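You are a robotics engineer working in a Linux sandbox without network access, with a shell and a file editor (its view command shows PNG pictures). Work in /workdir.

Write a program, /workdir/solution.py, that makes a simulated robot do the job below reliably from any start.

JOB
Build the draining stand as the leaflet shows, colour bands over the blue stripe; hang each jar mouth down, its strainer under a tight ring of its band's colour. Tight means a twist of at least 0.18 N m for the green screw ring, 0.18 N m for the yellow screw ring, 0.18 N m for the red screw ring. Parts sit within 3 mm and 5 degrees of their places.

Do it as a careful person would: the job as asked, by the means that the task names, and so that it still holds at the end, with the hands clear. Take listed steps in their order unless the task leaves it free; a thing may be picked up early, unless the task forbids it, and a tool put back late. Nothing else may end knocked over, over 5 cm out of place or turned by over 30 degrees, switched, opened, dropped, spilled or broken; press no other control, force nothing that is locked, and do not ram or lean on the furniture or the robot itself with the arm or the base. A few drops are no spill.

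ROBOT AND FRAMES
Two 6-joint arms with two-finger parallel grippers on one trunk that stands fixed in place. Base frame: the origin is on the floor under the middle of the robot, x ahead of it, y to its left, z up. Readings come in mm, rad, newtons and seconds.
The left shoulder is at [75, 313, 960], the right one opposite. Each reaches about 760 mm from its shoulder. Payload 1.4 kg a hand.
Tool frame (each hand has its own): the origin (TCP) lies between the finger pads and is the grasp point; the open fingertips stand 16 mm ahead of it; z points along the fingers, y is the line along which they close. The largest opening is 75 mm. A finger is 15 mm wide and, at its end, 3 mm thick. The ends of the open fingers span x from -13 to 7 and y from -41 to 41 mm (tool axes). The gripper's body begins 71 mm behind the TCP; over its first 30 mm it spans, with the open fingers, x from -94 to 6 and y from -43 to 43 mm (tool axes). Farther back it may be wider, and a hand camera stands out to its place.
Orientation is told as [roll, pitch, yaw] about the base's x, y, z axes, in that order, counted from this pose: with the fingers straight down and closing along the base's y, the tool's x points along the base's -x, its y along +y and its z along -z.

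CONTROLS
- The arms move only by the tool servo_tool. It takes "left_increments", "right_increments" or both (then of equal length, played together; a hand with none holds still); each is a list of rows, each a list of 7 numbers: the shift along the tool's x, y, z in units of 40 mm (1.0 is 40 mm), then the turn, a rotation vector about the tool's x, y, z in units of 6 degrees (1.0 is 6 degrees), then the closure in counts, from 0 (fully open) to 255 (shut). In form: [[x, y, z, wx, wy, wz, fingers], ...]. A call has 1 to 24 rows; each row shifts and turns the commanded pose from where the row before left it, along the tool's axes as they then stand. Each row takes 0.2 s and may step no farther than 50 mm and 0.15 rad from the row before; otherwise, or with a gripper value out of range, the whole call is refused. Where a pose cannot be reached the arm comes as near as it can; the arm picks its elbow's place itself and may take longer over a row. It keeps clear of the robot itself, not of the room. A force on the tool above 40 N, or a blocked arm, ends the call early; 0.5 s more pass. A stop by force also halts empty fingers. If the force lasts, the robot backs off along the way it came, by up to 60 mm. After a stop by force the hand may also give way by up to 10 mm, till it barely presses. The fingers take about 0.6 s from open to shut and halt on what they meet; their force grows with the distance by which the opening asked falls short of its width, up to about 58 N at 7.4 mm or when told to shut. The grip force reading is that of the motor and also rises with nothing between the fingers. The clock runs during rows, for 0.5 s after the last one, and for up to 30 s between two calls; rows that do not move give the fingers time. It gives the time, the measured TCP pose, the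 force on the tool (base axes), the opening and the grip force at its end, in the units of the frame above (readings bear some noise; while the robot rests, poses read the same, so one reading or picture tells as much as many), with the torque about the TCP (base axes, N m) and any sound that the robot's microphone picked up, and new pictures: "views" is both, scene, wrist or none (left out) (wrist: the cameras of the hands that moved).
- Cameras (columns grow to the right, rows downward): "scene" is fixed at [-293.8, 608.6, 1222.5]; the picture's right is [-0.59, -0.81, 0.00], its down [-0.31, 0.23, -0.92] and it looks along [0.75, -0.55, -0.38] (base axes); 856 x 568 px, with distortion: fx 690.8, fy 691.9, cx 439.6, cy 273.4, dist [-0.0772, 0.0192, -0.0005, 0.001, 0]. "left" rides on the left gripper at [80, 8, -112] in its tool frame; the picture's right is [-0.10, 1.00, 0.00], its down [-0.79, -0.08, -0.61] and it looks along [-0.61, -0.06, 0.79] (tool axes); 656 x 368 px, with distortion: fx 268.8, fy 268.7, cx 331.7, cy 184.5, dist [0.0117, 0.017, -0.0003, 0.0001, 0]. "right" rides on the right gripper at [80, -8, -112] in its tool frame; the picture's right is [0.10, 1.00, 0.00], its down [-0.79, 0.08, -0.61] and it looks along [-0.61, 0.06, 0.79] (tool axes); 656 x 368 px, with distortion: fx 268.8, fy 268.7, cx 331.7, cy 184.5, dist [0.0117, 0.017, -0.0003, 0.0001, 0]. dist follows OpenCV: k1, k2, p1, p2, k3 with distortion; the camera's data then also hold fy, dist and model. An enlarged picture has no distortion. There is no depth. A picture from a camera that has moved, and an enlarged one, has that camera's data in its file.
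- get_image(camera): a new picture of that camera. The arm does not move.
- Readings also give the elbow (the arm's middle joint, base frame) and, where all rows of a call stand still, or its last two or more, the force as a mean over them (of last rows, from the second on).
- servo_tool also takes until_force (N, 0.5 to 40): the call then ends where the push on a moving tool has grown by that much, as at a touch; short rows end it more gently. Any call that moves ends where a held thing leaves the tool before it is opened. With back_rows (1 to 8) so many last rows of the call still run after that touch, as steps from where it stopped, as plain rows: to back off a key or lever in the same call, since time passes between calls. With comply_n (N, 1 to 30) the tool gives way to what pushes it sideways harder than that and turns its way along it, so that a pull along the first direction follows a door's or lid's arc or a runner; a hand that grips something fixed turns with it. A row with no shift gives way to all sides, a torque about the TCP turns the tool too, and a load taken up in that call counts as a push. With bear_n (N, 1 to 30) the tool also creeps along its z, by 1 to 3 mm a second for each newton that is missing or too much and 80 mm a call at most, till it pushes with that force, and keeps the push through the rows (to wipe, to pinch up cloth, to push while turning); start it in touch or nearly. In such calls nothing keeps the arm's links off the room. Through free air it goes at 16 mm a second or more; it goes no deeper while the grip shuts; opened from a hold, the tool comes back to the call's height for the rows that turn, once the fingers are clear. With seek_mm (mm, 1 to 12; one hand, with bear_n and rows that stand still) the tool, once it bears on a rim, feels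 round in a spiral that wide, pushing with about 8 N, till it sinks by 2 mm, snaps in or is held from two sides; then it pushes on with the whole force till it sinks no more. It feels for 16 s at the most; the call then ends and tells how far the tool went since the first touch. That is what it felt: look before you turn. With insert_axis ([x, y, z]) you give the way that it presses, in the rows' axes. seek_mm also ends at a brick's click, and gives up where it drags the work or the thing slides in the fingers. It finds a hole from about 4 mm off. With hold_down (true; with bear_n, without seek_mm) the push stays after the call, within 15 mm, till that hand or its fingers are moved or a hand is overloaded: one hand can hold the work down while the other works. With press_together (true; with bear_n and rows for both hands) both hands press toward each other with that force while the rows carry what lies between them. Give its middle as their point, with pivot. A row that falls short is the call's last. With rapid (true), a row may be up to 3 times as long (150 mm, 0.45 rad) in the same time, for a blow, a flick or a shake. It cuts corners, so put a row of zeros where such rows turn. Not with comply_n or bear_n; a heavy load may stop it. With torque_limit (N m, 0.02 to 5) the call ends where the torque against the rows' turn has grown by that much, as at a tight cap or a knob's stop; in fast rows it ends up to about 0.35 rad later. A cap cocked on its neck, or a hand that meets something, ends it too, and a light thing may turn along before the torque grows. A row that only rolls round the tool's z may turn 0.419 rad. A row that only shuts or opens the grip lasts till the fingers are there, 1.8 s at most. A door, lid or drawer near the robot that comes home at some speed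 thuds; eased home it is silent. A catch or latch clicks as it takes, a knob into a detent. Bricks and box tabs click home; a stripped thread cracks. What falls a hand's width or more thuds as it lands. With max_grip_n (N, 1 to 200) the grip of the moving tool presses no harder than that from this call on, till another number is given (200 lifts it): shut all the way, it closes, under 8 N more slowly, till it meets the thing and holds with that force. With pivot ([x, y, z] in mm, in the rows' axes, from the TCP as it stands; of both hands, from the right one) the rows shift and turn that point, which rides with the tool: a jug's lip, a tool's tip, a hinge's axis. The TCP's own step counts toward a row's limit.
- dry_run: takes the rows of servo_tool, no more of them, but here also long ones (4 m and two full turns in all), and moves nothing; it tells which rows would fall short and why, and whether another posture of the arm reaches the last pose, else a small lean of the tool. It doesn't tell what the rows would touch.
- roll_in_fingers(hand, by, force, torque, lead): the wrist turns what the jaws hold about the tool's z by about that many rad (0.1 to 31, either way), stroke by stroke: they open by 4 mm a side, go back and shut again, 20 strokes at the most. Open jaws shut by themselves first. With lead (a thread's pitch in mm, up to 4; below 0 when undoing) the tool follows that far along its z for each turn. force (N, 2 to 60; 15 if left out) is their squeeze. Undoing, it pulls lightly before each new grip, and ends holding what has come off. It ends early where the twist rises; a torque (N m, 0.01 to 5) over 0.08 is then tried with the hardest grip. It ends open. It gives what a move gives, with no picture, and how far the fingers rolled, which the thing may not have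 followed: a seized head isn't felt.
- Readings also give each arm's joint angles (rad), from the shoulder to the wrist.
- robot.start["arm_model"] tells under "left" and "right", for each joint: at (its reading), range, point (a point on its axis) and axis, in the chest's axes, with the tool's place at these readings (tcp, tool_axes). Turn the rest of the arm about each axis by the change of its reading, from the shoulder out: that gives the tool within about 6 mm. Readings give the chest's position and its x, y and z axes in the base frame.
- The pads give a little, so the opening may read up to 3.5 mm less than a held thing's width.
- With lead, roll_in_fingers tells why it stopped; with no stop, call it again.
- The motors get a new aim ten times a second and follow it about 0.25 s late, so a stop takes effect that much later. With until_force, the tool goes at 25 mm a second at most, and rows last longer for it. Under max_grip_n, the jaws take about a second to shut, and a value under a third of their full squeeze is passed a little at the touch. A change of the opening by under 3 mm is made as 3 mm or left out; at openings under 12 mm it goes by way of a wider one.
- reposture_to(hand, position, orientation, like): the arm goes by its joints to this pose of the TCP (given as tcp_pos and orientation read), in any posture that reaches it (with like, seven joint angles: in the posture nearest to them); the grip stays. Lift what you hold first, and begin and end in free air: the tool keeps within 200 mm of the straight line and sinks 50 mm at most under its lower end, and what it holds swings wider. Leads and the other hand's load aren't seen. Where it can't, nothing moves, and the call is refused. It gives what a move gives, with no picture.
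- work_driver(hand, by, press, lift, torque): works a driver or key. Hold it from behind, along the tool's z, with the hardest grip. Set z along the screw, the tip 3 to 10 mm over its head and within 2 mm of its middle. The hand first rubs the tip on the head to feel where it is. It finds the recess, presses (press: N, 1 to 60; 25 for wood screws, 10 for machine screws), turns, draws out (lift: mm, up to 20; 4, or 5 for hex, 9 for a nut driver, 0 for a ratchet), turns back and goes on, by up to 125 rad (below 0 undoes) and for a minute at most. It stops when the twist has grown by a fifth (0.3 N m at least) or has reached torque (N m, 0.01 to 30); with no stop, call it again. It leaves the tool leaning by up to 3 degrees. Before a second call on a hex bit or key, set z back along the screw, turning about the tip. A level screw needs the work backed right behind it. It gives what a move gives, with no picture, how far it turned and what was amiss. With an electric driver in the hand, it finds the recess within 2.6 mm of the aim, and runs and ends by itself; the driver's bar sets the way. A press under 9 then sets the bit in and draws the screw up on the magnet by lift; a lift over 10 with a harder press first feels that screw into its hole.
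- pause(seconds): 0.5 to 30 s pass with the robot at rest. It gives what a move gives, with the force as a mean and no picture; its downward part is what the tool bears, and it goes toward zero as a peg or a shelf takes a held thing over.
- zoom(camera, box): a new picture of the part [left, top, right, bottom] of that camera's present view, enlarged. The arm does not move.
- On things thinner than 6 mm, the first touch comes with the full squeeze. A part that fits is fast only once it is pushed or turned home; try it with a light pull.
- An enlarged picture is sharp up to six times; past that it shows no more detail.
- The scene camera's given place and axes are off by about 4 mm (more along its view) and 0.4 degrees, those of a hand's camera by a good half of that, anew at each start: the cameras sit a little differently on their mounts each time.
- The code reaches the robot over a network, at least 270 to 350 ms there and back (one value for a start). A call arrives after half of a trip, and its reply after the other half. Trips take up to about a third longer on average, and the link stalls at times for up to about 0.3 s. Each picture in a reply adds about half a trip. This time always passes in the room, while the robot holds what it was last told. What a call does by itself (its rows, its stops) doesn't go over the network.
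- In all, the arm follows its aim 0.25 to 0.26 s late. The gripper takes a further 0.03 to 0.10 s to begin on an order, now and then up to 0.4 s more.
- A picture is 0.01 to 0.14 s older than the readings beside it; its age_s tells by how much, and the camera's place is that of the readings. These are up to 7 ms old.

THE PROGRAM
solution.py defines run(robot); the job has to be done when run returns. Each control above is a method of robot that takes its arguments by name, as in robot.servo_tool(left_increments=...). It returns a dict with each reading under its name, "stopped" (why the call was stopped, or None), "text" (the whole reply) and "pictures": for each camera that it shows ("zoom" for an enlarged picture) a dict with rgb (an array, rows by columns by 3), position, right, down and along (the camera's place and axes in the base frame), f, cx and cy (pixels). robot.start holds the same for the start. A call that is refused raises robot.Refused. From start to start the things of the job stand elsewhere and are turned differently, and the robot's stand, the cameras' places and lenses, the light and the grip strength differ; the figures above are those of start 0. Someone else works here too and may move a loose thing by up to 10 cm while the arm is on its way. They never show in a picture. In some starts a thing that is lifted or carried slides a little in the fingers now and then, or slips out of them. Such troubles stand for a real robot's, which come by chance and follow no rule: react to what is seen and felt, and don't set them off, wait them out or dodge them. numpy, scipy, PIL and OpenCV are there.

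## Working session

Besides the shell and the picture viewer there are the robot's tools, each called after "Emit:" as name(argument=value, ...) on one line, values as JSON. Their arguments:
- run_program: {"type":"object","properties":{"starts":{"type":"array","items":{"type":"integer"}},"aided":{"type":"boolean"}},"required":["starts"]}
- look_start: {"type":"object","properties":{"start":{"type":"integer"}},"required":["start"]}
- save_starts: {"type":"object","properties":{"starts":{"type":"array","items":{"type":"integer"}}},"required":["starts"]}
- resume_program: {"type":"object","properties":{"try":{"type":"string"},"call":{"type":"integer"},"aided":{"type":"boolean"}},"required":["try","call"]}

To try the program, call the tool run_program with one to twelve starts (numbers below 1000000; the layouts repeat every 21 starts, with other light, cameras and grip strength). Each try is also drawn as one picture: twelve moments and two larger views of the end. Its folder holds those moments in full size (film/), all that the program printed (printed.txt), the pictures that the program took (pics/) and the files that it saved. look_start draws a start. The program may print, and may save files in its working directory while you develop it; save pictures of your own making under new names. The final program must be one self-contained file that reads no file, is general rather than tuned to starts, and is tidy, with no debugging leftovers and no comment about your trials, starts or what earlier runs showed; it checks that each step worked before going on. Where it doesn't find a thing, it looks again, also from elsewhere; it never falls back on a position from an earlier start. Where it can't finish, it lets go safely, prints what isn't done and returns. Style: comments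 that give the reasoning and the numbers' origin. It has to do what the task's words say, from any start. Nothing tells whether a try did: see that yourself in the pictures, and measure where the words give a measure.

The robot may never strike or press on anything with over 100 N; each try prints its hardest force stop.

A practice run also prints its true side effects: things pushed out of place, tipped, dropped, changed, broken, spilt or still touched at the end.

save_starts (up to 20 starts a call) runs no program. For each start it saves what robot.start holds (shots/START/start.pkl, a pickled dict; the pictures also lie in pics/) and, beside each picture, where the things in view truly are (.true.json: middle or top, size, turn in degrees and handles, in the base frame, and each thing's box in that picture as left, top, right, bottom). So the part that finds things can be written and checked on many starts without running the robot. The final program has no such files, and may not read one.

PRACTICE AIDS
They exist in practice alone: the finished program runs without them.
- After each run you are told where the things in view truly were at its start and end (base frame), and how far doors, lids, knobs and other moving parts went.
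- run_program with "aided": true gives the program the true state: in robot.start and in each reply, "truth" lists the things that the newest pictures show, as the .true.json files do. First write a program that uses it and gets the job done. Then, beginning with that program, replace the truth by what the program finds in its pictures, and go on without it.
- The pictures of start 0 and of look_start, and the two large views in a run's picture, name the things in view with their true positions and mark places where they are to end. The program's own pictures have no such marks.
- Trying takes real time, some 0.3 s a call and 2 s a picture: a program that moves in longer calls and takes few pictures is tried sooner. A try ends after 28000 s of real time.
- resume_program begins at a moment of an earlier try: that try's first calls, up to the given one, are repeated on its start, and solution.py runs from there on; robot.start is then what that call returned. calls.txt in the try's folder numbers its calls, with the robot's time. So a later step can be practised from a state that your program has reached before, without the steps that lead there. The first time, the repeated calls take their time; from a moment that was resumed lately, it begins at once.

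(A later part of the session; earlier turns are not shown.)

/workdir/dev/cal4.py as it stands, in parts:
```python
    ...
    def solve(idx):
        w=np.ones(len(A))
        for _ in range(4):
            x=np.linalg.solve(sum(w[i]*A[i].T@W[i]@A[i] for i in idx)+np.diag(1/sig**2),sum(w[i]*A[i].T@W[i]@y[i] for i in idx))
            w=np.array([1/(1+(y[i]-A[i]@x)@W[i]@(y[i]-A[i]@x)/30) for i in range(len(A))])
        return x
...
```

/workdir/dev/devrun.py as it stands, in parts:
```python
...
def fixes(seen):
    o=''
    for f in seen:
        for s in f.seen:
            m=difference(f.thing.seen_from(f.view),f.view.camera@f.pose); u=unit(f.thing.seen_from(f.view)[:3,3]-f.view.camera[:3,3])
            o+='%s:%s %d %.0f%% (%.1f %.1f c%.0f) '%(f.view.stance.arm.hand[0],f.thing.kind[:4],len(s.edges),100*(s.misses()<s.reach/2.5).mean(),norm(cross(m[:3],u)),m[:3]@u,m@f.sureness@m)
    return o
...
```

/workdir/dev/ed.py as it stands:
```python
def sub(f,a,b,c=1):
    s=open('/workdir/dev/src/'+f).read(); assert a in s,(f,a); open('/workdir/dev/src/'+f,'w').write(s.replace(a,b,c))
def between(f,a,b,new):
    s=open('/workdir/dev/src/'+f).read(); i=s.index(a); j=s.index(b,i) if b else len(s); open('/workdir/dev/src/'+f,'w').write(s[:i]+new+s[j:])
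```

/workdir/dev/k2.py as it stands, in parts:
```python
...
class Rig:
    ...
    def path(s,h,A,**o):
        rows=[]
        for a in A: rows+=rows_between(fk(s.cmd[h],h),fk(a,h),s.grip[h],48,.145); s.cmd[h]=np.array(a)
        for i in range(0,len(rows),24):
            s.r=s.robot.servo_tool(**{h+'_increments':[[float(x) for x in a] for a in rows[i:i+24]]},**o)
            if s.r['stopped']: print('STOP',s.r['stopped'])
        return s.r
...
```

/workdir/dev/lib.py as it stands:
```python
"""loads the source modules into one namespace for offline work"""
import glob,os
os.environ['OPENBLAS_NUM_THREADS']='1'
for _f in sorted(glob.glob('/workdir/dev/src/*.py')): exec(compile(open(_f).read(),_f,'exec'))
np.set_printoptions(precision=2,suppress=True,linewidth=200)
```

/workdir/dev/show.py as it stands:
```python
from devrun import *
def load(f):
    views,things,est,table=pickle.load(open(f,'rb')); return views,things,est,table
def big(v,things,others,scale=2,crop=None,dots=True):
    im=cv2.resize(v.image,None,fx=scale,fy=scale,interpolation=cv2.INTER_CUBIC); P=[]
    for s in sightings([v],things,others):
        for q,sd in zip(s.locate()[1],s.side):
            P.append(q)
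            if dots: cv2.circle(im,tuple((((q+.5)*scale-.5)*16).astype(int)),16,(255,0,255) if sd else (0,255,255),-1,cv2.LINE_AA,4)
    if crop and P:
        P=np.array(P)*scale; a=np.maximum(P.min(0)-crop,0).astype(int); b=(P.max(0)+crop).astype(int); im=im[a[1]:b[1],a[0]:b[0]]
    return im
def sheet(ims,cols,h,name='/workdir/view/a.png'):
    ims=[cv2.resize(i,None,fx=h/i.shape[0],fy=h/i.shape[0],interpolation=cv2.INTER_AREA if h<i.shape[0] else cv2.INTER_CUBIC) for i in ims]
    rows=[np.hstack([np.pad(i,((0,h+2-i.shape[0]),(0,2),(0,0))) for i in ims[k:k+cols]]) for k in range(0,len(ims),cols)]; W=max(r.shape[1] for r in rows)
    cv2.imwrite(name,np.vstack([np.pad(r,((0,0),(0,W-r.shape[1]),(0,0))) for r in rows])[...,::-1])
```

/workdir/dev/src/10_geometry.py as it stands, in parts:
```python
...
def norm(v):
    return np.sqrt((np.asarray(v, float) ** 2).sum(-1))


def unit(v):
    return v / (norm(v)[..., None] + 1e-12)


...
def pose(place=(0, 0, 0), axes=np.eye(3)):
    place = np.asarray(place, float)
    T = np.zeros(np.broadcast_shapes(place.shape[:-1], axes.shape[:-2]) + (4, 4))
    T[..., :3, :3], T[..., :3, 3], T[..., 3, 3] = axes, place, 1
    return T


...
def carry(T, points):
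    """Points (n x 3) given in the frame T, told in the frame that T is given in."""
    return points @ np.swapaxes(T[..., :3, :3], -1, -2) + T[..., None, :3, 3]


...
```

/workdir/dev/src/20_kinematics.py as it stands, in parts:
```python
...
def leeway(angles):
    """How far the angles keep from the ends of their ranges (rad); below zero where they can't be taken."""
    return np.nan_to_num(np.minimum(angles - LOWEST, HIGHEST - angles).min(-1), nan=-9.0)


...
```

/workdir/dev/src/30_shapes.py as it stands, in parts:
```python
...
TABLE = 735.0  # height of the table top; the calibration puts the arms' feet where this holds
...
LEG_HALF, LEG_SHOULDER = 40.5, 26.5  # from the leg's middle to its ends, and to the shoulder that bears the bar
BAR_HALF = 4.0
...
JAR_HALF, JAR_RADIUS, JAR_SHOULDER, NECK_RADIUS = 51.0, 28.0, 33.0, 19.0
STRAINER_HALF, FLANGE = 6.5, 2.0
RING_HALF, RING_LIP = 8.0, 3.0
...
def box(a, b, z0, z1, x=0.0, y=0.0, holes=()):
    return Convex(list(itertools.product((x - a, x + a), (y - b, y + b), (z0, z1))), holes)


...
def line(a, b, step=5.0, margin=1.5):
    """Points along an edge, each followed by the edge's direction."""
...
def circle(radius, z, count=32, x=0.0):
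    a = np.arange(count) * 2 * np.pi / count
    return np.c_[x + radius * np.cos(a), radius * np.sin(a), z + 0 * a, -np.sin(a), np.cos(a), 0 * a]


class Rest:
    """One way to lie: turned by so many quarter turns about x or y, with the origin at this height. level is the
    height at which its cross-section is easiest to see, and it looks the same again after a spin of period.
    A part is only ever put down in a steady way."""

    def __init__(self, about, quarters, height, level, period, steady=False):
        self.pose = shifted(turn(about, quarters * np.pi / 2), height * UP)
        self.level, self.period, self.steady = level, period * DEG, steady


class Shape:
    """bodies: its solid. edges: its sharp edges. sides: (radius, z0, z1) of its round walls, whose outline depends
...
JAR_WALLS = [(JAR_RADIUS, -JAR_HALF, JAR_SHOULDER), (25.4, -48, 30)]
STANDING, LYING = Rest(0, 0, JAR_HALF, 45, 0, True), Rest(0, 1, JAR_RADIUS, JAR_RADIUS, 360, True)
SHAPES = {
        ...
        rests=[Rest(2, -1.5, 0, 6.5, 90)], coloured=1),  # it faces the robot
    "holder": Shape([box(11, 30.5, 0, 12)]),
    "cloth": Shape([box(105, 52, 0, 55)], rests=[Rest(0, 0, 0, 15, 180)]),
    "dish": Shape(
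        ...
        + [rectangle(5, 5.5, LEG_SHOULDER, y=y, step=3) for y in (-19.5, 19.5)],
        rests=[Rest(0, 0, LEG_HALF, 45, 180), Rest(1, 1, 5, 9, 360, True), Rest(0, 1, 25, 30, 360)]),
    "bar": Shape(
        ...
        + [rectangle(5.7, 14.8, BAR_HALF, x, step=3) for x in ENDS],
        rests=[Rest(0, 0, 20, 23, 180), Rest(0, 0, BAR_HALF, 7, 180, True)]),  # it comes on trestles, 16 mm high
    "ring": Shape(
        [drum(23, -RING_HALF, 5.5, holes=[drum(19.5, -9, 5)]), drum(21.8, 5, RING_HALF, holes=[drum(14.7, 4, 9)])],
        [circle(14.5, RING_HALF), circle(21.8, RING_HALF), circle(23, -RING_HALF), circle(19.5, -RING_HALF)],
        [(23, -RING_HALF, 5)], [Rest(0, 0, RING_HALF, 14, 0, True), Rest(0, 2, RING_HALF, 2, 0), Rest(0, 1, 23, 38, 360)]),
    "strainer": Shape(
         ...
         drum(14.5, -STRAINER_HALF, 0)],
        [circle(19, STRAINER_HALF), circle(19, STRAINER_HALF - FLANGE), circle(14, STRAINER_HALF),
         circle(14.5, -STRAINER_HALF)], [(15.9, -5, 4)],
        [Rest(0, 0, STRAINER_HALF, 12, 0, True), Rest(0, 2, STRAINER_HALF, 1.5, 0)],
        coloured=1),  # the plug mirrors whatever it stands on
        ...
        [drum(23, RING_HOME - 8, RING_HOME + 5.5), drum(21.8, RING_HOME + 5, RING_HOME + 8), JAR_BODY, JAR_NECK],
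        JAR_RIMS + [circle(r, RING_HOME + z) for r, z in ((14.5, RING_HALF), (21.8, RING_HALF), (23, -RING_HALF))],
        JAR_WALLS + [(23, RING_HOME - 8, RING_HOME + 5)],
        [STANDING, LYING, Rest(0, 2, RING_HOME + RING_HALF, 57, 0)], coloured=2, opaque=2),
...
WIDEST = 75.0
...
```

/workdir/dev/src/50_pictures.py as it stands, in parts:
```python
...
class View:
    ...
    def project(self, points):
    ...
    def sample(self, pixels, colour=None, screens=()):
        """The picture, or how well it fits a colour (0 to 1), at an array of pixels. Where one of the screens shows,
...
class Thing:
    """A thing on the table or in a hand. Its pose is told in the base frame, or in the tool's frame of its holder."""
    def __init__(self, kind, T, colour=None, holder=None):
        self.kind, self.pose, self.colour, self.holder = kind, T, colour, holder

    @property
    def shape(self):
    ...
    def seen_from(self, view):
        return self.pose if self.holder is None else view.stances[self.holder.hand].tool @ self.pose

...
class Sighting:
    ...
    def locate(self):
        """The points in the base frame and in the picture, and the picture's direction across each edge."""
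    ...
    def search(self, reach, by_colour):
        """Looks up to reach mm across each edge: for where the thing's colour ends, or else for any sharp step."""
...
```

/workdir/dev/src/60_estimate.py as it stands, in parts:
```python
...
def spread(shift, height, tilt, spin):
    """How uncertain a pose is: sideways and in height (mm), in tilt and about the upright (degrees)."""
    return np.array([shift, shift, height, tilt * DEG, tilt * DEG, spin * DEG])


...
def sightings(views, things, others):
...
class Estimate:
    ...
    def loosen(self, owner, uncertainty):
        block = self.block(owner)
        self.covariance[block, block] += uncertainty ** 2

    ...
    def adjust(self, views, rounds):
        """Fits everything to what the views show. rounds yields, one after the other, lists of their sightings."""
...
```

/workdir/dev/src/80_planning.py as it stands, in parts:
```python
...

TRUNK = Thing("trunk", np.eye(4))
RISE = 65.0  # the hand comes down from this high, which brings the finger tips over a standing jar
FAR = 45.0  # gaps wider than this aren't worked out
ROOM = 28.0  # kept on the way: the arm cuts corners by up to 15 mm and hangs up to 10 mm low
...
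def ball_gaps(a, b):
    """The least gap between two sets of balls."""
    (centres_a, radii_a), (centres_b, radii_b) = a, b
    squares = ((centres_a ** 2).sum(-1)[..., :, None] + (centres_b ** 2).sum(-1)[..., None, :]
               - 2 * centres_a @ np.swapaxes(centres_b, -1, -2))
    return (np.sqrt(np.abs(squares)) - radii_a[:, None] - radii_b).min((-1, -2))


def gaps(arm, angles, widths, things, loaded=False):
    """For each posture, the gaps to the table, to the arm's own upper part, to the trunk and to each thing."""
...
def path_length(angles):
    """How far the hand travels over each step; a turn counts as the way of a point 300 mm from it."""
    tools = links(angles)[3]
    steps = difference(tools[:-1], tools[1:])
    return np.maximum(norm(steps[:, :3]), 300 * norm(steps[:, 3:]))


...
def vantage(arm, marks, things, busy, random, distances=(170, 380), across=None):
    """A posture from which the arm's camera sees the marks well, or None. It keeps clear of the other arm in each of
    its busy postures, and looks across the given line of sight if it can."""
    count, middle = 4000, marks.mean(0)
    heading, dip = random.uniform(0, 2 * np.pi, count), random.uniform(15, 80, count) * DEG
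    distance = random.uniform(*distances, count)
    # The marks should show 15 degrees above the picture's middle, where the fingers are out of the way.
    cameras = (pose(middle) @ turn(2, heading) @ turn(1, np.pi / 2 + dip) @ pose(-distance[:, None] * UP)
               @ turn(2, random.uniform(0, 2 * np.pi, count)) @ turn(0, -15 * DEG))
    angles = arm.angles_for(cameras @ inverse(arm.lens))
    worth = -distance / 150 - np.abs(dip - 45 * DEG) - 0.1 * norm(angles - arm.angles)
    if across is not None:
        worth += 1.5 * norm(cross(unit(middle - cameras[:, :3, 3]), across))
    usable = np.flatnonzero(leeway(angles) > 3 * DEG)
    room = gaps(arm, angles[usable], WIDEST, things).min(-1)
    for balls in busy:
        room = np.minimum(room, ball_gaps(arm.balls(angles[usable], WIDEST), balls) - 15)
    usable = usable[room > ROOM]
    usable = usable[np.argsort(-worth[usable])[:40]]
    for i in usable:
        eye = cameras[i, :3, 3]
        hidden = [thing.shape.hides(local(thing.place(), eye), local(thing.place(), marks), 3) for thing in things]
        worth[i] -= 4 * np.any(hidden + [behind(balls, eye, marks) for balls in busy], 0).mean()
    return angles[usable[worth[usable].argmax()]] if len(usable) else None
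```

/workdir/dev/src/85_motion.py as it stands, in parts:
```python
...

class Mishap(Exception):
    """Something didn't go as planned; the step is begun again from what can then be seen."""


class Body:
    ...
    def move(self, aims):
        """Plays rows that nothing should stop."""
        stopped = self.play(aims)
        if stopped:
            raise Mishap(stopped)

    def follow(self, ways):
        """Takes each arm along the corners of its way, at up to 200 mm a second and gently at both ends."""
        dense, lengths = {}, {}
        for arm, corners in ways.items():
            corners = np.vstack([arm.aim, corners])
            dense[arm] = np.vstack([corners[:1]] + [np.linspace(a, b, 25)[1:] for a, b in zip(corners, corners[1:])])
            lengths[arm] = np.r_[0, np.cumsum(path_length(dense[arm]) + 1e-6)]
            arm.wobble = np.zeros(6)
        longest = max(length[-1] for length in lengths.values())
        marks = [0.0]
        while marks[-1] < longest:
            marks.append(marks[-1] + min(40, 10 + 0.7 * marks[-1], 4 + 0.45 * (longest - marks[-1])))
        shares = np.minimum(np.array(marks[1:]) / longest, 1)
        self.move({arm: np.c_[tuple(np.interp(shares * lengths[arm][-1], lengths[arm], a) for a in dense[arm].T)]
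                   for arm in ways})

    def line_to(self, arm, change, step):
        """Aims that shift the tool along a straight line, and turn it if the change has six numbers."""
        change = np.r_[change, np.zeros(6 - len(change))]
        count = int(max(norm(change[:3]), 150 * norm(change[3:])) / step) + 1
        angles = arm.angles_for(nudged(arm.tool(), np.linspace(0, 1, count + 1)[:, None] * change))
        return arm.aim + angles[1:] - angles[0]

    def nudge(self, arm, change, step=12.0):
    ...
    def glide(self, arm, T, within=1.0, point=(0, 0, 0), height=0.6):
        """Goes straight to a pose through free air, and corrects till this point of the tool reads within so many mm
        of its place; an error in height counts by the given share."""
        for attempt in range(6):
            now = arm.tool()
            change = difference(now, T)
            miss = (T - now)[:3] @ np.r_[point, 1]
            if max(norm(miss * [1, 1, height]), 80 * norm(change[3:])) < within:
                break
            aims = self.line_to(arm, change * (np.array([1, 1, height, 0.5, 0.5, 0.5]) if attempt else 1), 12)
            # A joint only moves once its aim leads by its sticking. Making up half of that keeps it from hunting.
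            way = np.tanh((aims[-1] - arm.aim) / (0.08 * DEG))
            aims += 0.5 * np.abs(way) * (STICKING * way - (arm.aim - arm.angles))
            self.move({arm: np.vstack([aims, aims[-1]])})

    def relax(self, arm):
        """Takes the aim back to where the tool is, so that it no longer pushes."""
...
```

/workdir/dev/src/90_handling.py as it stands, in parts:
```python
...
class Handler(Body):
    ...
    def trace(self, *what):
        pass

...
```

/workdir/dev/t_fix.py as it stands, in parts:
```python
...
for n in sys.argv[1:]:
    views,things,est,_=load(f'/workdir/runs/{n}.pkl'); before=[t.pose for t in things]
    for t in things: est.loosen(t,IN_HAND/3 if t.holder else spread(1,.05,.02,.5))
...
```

```bash
cd /workdir/dev; ls ../runs/013_start0/m*.pkl | xargs -n1 basename | tr '\n' ' '; cat > t_a.py <<'EOF'
from show import *
# fit with both cameras, then print the mean signed miss (outward, mm) of each model circle / side
def report(n,kind):
    views,things,est,_=load(f'/workdir/runs/{n}.pkl')
    for t in things: est.loosen(t,IN_HAND if t.holder else spread(1,.05,.02,.5))
    seen=[Fix(s,est.things,spread(1.5,1.5,1,1)) for s in sightings(views,things,est.things)]
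    est.adjust(views,[seen]*3); print(n,fixes(seen))
    for t in things:
        if t.kind!=kind: continue
        for s in sightings(views,[t],est.things):
            s.search(1.0,False); pts,px,nm,sl=s.locate(); miss=((s.targets-px)*nm).sum(1)
            T=t.seen_from(s.view); e=s.edges; r=norm(e[:,:2]); rad=np.c_[unit(e[:,:2]),0*r]@T[:3,:3].T
            key=[(round(a,1),round(b,1) if abs(c)<.5 else 99) for a,b,c in zip(r,e[:,2],e[:,5])]
            o=''
            for k in sorted(set(key)):
                m=np.array([q==k for q in key])&(s.weight>.5)
                if m.sum()<5: continue
                A=np.c_[(sl*rad).sum(1),sl@T[:3,2]][m]
                x=np.linalg.solve(A.T@A+np.eye(2)*0.02*np.trace(A.T@A)/len(A),A.T@miss[m]); res=(miss[m]-A@x)/norm(sl[m])
                o+=' r%.1f z%.1f n%d dr %.2f dz %.2f (%.2f)|'%(*k,m.sum(),*x,res.std())
            print('   ',s.view.stance.arm.hand[0],o)
for a in sys.argv[2:]: report(a,sys.argv[1])
EOF
python t_a.py ring 013_start0/m0313 013_start0/m0340 013_start0/m0377; python t_a.py strainer 013_start0/m0285 013_start0/m0306 013_start0/m0332
```

```text
m0253.pkl m0275.pkl m0285.pkl m0306.pkl m0313.pkl m0332.pkl m0340.pkl m0349.pkl m0355.pkl m0377.pkl 013_start0/m0313 l:ring 92 88% (0.1 -3.7 c3) 
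    l  r14.5 z8.0 n32 dr 0.37 dz 0.17 (0.03)| r21.8 z8.0 n32 dr 0.45 dz 0.19 (0.09)| r23.0 z-8.0 n7 dr 0.16 dz 0.08 (0.21)| r23.0 z99.0 n12 dr 0.14 dz 0.00 (0.23)|
013_start0/m0340 l:ring 76 88% (0.1 -2.4 c3) l:jar 126 56% (0.1 0.4 c8) l:stra 41 73% (0.3 -2.9 c2) r:ring 59 76% (0.1 -1.9 c2) r:jar 152 55% (0.2 1.5 c3) r:stra 55 73% (0.1 -3.7 c6) 
    l  r14.5 z8.0 n30 dr 0.36 dz 0.18 (0.22)| r21.8 z8.0 n26 dr 0.42 dz 0.08 (0.06)| r23.0 z-8.0 n13 dr 0.14 dz -0.42 (0.14)|
    r  r14.5 z8.0 n25 dr 0.27 dz 0.24 (0.29)| r21.8 z8.0 n16 dr 0.33 dz 0.05 (0.03)| r23.0 z-8.0 n13 dr 0.06 dz -0.31 (0.14)|
013_start0/m0377 l:ring 91 33% (0.0 -2.3 c1) l:jar 61 54% (0.5 -0.1 c5) l:stra 35 14% (1.2 1.3 c30) r:ring 93 63% (0.1 -3.3 c2) r:jar 66 61% (0.1 2.2 c5) r:stra 14 50% (7.1 -0.8 c807) 
    l  r14.5 z8.0 n32 dr 0.08 dz 0.19 (0.19)| r21.8 z8.0 n30 dr 0.22 dz -0.00 (0.11)| r23.0 z-8.0 n15 dr 0.38 dz 0.30 (0.04)| r23.0 z99.0 n12 dr 0.34 dz -0.00 (0.06)|
    r  r14.5 z8.0 n32 dr 0.19 dz 0.09 (0.16)| r21.8 z8.0 n21 dr 0.46 dz -0.16 (0.13)| r23.0 z-8.0 n17 dr 0.29 dz -0.25 (0.10)| r23.0 z99.0 n12 dr 0.18 dz 0.00 (0.13)|
013_start0/m0285 r:stra 70 84% (0.1 -2.5 c1) r:jar 180 42% (0.8 1.3 c61) l:stra 80 8% (0.1 -4.4 c2) l:jar 229 48% (0.1 0.1 c1) 
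    r  r14.0 z6.5 n31 dr 0.03 dz 0.03 (0.30)| r19.0 z4.5 n12 dr 0.21 dz 0.33 (0.18)| r19.0 z6.5 n23 dr 0.26 dz 0.05 (0.16)|
    l  r14.0 z6.5 n32 dr 0.40 dz 0.17 (0.22)| r14.5 z-6.5 n12 dr 0.27 dz -0.24 (0.02)| r19.0 z4.5 n9 dr 0.40 dz -0.10 (0.05)| r19.0 z6.5 n19 dr 0.17 dz -0.17 (0.06)|
013_start0/m0306 r:stra 81 59% (0.1 -3.5 c2) r:jar 116 41% (0.5 1.7 c6) l:stra 84 48% (0.3 -4.1 c4) l:jar 110 45% (0.3 -1.1 c5) 
    r  r14.0 z6.5 n32 dr 0.05 dz 0.06 (0.25)| r19.0 z4.5 n17 dr 0.29 dz 2.58 (0.09)| r19.0 z6.5 n31 dr 0.26 dz 0.42 (0.06)|
    l  r14.0 z6.5 n32 dr -0.06 dz 0.04 (0.15)| r19.0 z4.5 n16 dr 0.12 dz -0.26 (0.23)| r19.0 z6.5 n30 dr 0.23 dz -0.27 (0.12)|
013_start0/m0332 l:ring 28 100% (0.0 -0.4 c0) l:jar 154 51% (0.1 0.3 c1) l:stra 80 81% (0.2 -2.3 c1) r:ring 38 18% (0.1 -0.6 c0) r:jar 151 48% (0.2 0.8 c1) r:stra 81 64% (0.1 -3.5 c3) 
    l  r14.0 z6.5 n32 dr 0.03 dz -0.05 (0.27)| r19.0 z4.5 n16 dr 0.36 dz 1.43 (0.35)| r19.0 z6.5 n32 dr 0.29 dz -0.16 (0.18)|
    r  r14.0 z6.5 n32 dr -0.02 dz -0.02 (0.22)| r19.0 z4.5 n15 dr 0.26 dz -0.21 (0.27)| r19.0 z6.5 n30 dr 0.44 dz -0.21 (0.14)|
```

```bash
cd /workdir/dev; python - <<'EOF'
from ed import *
sub('30_shapes.py','''        [circle(14.5, RING_HALF), circle(21.8, RING_HALF), circle(23, -RING_HALF), circle(19.5, -RING_HALF)],
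        [(23, -RING_HALF, 5)], [''','''        [circle(r, z) for r, z in RING_RIMS + [(19.7, -RING_HALF)]],
        [(23.2, -RING_HALF, 5)], [''')
sub('30_shapes.py','''STANDING, LYING =''','''RING_RIMS = [(14.8, RING_HALF), (22.2, RING_HALF), (23.2, -RING_HALF)]
STANDING, LYING =''')
sub('30_shapes.py','''for r, z in ((14.5, RING_HALF), (21.8, RING_HALF), (23, -RING_HALF))],
        JAR_WALLS + [(23, RING''','''for r, z in RING_RIMS],
        JAR_WALLS + [(23.2, RING''')
sub('30_shapes.py','''[circle(19, STRAINER_HALF), circle(19, STRAINER_HALF - FLANGE), circle(14, STRAINER_HALF),
         circle(14.5, -STRAINER_HALF)]''','''[circle(19.3, STRAINER_HALF), circle(19.3, STRAINER_HALF - FLANGE), circle(14, STRAINER_HALF),
         circle(14.7, -STRAINER_HALF)]''')
EOF
cat ../runs/012_start0/solution.py; cat t_first.py; ls ../shots ../survey | tr '\n' ' '; ls ../runs/012_start0/r*.pkl | xargs -n1 basename | tr '\n' ' '
cat > t_a.py <<'EOF'
from show import *
ims=[]
import glob
views,things,est,_=load(sorted(glob.glob('/workdir/runs/012_start0/r*bar.pkl'))[0]); T0=things[0].pose
for f in sorted(glob.glob('/workdir/runs/012_start0/r*bar.pkl'))[:2]:
    views,things,est,_=load(f); v=views[0]
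    xs,ys=np.arange(-170,170,.5),np.arange(-90,90,.5)
    P=np.stack(np.broadcast_arrays(xs[None],-ys[:,None],-4.),-1)
    im=v.sample(v.project(carry(T0,P.reshape(-1,3))).reshape(len(ys),len(xs),2)).astype(np.uint8)
    for x in range(-150,151,50): cv2.line(im,(int((x+170)*2),0),(int((x+170)*2),12),(255,0,0))
    for y in range(-50,51,50): cv2.line(im,(0,int((y+90)*2)),(12,int((y+90)*2)),(255,0,0))
    ims.append(im)
sheet(ims,2,340)
EOF
python t_a.py
```

```text
import sys; sys.path.insert(0,'/workdir/dev')
from devrun import *
def run(robot):
    w=restore(Handler,robot,'/workdir/runs/011_start0/state_legs.pkl')
    dish,bar=w.estimate.all('dish')[0],w.estimate.all('bar')[0]
    legs=w.estimate.all('leg'); L,R=w.arms.values()
    def place():
        a,b=sorted((l.pose[:3,3] for l in legs),key=lambda p:p@dish.pose[:3,0])
        return pose([*((a+b)/2)[:2],TABLE+SOCKET_FLOOR+LEG_HALF+LEG_SHOULDER+BAR_HALF])@turn(2,np.arctan2(*(b-a)[1::-1]))
    w.put(bar,Goal(place,legs,lambda: np.vstack([carry(l.pose,rectangle(3.5,12,LEG_HALF,step=8)[:,:3]) for l in legs]),14))
    say(w,truth(w,'bar','leg','dish')); save(w,'bar')
    jar=min(w.estimate.all('jar'),key=lambda j:norm(j.pose[:2,3]-(425,72)))
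    spot=free_spots(w.table,w.besides(jar),R,L)[0]; say(w,'spot',spot)
    w.put(jar,Goal(lambda: pose(spot)@STANDING.pose)); say(w,truth(w,'jar')); save(w,'jar')
    st=min(w.estimate.all('strainer'),key=lambda j:norm(j.pose[:2,3]-spot[:2]))
    mouth=lambda: carry(jar.pose,circle(19,JAR_HALF,8)[:,:3])
    w.put(st,Goal(lambda: jar.pose@pose((0,0,MESH_TOP-STRAINER_HALF)),[jar],mouth,11)); say(w,truth(w,'jar','strainer')); save(w,'strainer')
    ring=[t for t in w.estimate.all('ring') if t.colour=='green'][0]
    w.put(ring,Goal(lambda: jar.pose@pose((0,0,RING_HOME+3)),[jar,st],mouth,10)); say(w,truth(w,'jar','strainer','green')); save(w,'ring')
from off import *
import lib
lib.FOUND=.2
def report(s,est,tr,t0):
    # compare in the frame that fits the truth best
    A=[];B=[]
    for th in est.things:
        if th.kind in('dish','bar','board','ring'):
            t=min((t for t in tr if t['kind']==th.kind),key=lambda t:norm(th.pose[:3,3]-t['centre'])); A.append(th.pose[:2,3]); B.append(t['centre'][:2])
    A,B=np.array(A)@[1,1j],np.array(B)@[1,1j]; r=((B-B.mean())*np.conj(A-A.mean())).sum(); r/=abs(r); d=B.mean()-r*A.mean(); G=pose([d.real,d.imag,0])@turn(2,np.angle(r))
    o='';last=0
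    for th in est.things:
        v=versus(Thing(th.kind,G@th.pose),tr); o+=(' '+th.kind[:4]+' ' if th.kind!=last else ',')+'%.0f'%(100*getattr(th,'merit',0))+('' if v[0]<2.5 and v[1]<3 else '[%.0f %.0f%s]'%v); last=th.kind
    print(s,'%.0fs'%(time.time()-t0),'g %.0f %.1f'%(abs(B.mean()-A.mean()),np.angle(r)/DEG),o,flush=True)
if __name__=='__main__':
  for s in map(int,sys.argv[1:]):
    arms,views,tr=load(s); t0=time.time(); est,table=first_estimate(arms,views); report(s,est,tr,t0)
../shots: 0 1 10 11 12 13 14 15 16 17 18 19 2 20 3 4 5 6 7 8 9  ../survey: 008_start0.pkl 008_start1.pkl 008_start10.pkl 008_start11.pkl 008_start2.pkl 008_start3.pkl 008_start4.pkl 008_start5.pkl 008_start6.pkl 008_start7.pkl 008_start8.pkl 008_start9.pkl r0152bar.pkl r0164bar.pkl r0169bar.pkl r0169leg.pkl r0190bar.pkl r0198jar.pkl r0214jar.pkl r0217jar.pkl r0243jar.pkl r0251str.pkl r0264str.pkl 
```

View /workdir/view/a.png

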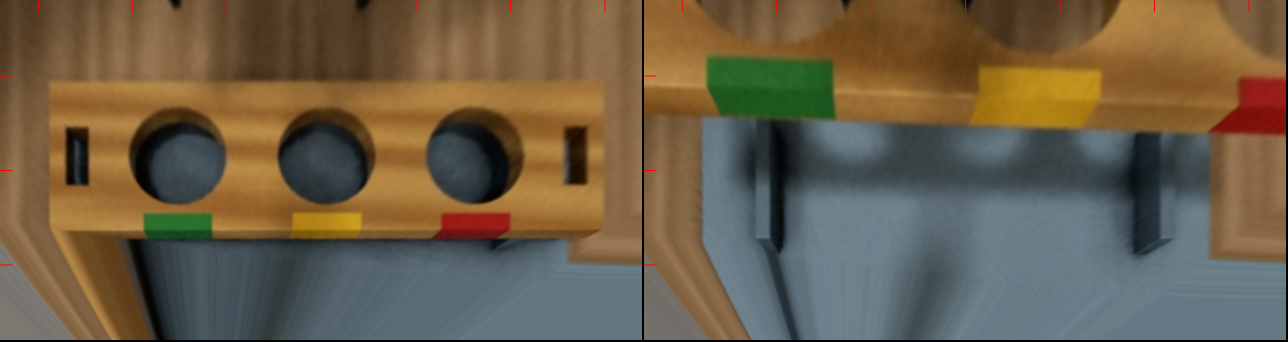

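```bash
cd /workdir/dev; cp -r src /workdir/dev/src_bak1; python - <<'EOF'
from ed import *
# shapes
sub('30_shapes.py','''    "holder": Shape([box(11, 30.5, 0, 12)]),
''','''    "holder": Shape([box(11, 30.5, -LEG_HALF, 12 - LEG_HALF)]),  # these two are told in the frame of the part on them
    "trestles": Shape([box(4, 37, -20, -BAR_HALF, x) for x in (-106, 106)]),
    "unknown": Shape([box(500, 900, 0, 80, 630)]),  # where things may stand that haven't been seen
''')
sub('30_shapes.py','''    A part is only ever put down in a steady way."""

    def __init__(self, about, quarters, height, level, period, steady=False):''','''    risk is the cost of putting a part down that way."""

    def __init__(self, about, quarters, height, level, period, risk=np.inf):''')
sub('30_shapes.py','self.level, self.period, self.steady = level, period * DEG, steady','self.level, self.period, self.risk = level, period * DEG, risk')
sub('30_shapes.py','Rest(0, 0, JAR_HALF, 45, 0, True), Rest(0, 1, JAR_RADIUS, JAR_RADIUS, 360, True)','Rest(0, 0, JAR_HALF, 45, 0, 0), Rest(0, 1, JAR_RADIUS, JAR_RADIUS, 360, 1)')
sub('30_shapes.py','Rest(0, 0, LEG_HALF, 45, 180), Rest(1, 1, 5, 9, 360, True)','Rest(0, 0, LEG_HALF, 45, 180, 1.5), Rest(1, 1, 5, 9, 360, 0)')
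sub('30_shapes.py','7, 180, True)','7, 180, 0)'); sub('30_shapes.py','14, 0, True)','14, 0, 0)'); sub('30_shapes.py','12, 0, True)','12, 0, 0)')
sub('50_pictures.py','''        self.kind, self.pose, self.colour, self.holder = kind, T, colour, holder
''','''        self.kind, self.pose, self.colour, self.holder = kind, T, colour, holder
        self.base = None  # the dish or jar that it has been fitted to, and that takes it along
''')
# planning
sub('80_planning.py','''TRUNK = Thing("trunk", np.eye(4))
''','''TRUNK, UNKNOWN = Thing("trunk", np.eye(4)), Thing("unknown", pose(TABLE * UP))
''')
sub('80_planning.py','''    room = gaps(arm, angles[usable], WIDEST, things).min(-1)
    for balls in busy:
        room = np.minimum(room, ball_gaps(arm.balls(angles[usable], WIDEST), balls) - 15)
    usable = usable[room > ROOM]
    usable = usable[np.argsort(-worth[usable])[:40]]
    for i in usable:''','''    usable = usable[np.argsort(-worth[usable])[:400]]
    room = gaps(arm, angles[usable], WIDEST, things + [UNKNOWN], True).min(-1)
    for balls in busy:
        room = np.minimum(room, ball_gaps(arm.balls(angles[usable], WIDEST, True), balls) - 15)
    usable = usable[room > ROOM][:40]
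    for i in usable:''')
sub('80_planning.py','''    usable = np.flatnonzero(leeway(angles) > 3 * DEG)
''','''    usable = np.flatnonzero(leeway(angles) > 3 * DEG)
    if not len(usable):
        return None
''')
# motion
sub('85_motion.py','''                   for arm in ways})
''','''                   for arm in ways})
        for arm in ways:
            self.check_free(arm)

    def check_free(self, arm):
        """The arms are too soft to be stopped by force in time. A hand that trails its aim by far has met something."""
        if path_length(np.array([arm.aim, arm.angles]))[0] > TRAILING:
            raise Mishap(f"the {arm.hand} hand has met something")
''')
sub('85_motion.py','''            self.move({arm: np.vstack([aims, aims[-1]])})
''','''            self.move({arm: np.vstack([aims, aims[-1]])})
            self.check_free(arm)
''')
sub('85_motion.py','''

class Mishap''','''
TRAILING = 22.0  # mm; in free air a hand comes to rest within 15 mm of its aim, even with a load


class Mishap''')
EOF
python - <<'EOF'
import sys; sys.path.insert(0,'/workdir/dev')
from lib import *
import glob
o=[]
for f in glob.glob('/workdir/runs/01[0-7]*/lag.txt'):
    D=np.loadtxt(f,ndmin=2)
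    l=np.array([path_length(np.array([d[2:8],d[8:14]]))[0] for d in D]); print(f[14:27],len(l),np.percentile(l,[50,90,99,100]))
EOF
```

```text
015_start12/l 720 [2.49 4.74 6.97 9.55]
015_start0/la 720 [2.61 4.21 5.83 7.51]
014_start5/la 284 [2.44 4.16 5.4  6.27]
017_start0/la 35 [ 5.11 29.77 38.45 39.66]
011_start0/la 78 [ 4.52 18.19 38.31 38.99]
015_start5/la 720 [2.5  4.68 6.25 8.12]
014_start0/la 284 [2.63 4.3  5.48 6.21]
012_start0/la 73 [ 3.55  6.68 10.05 11.73]
016_start0/la 52 [ 2.7  10.89 12.46 12.7 ]
014_start12/l 284 [2.71 4.3  6.81 7.75]
013_start0/la 83 [ 2.75  5.73 13.71 16.31]
```

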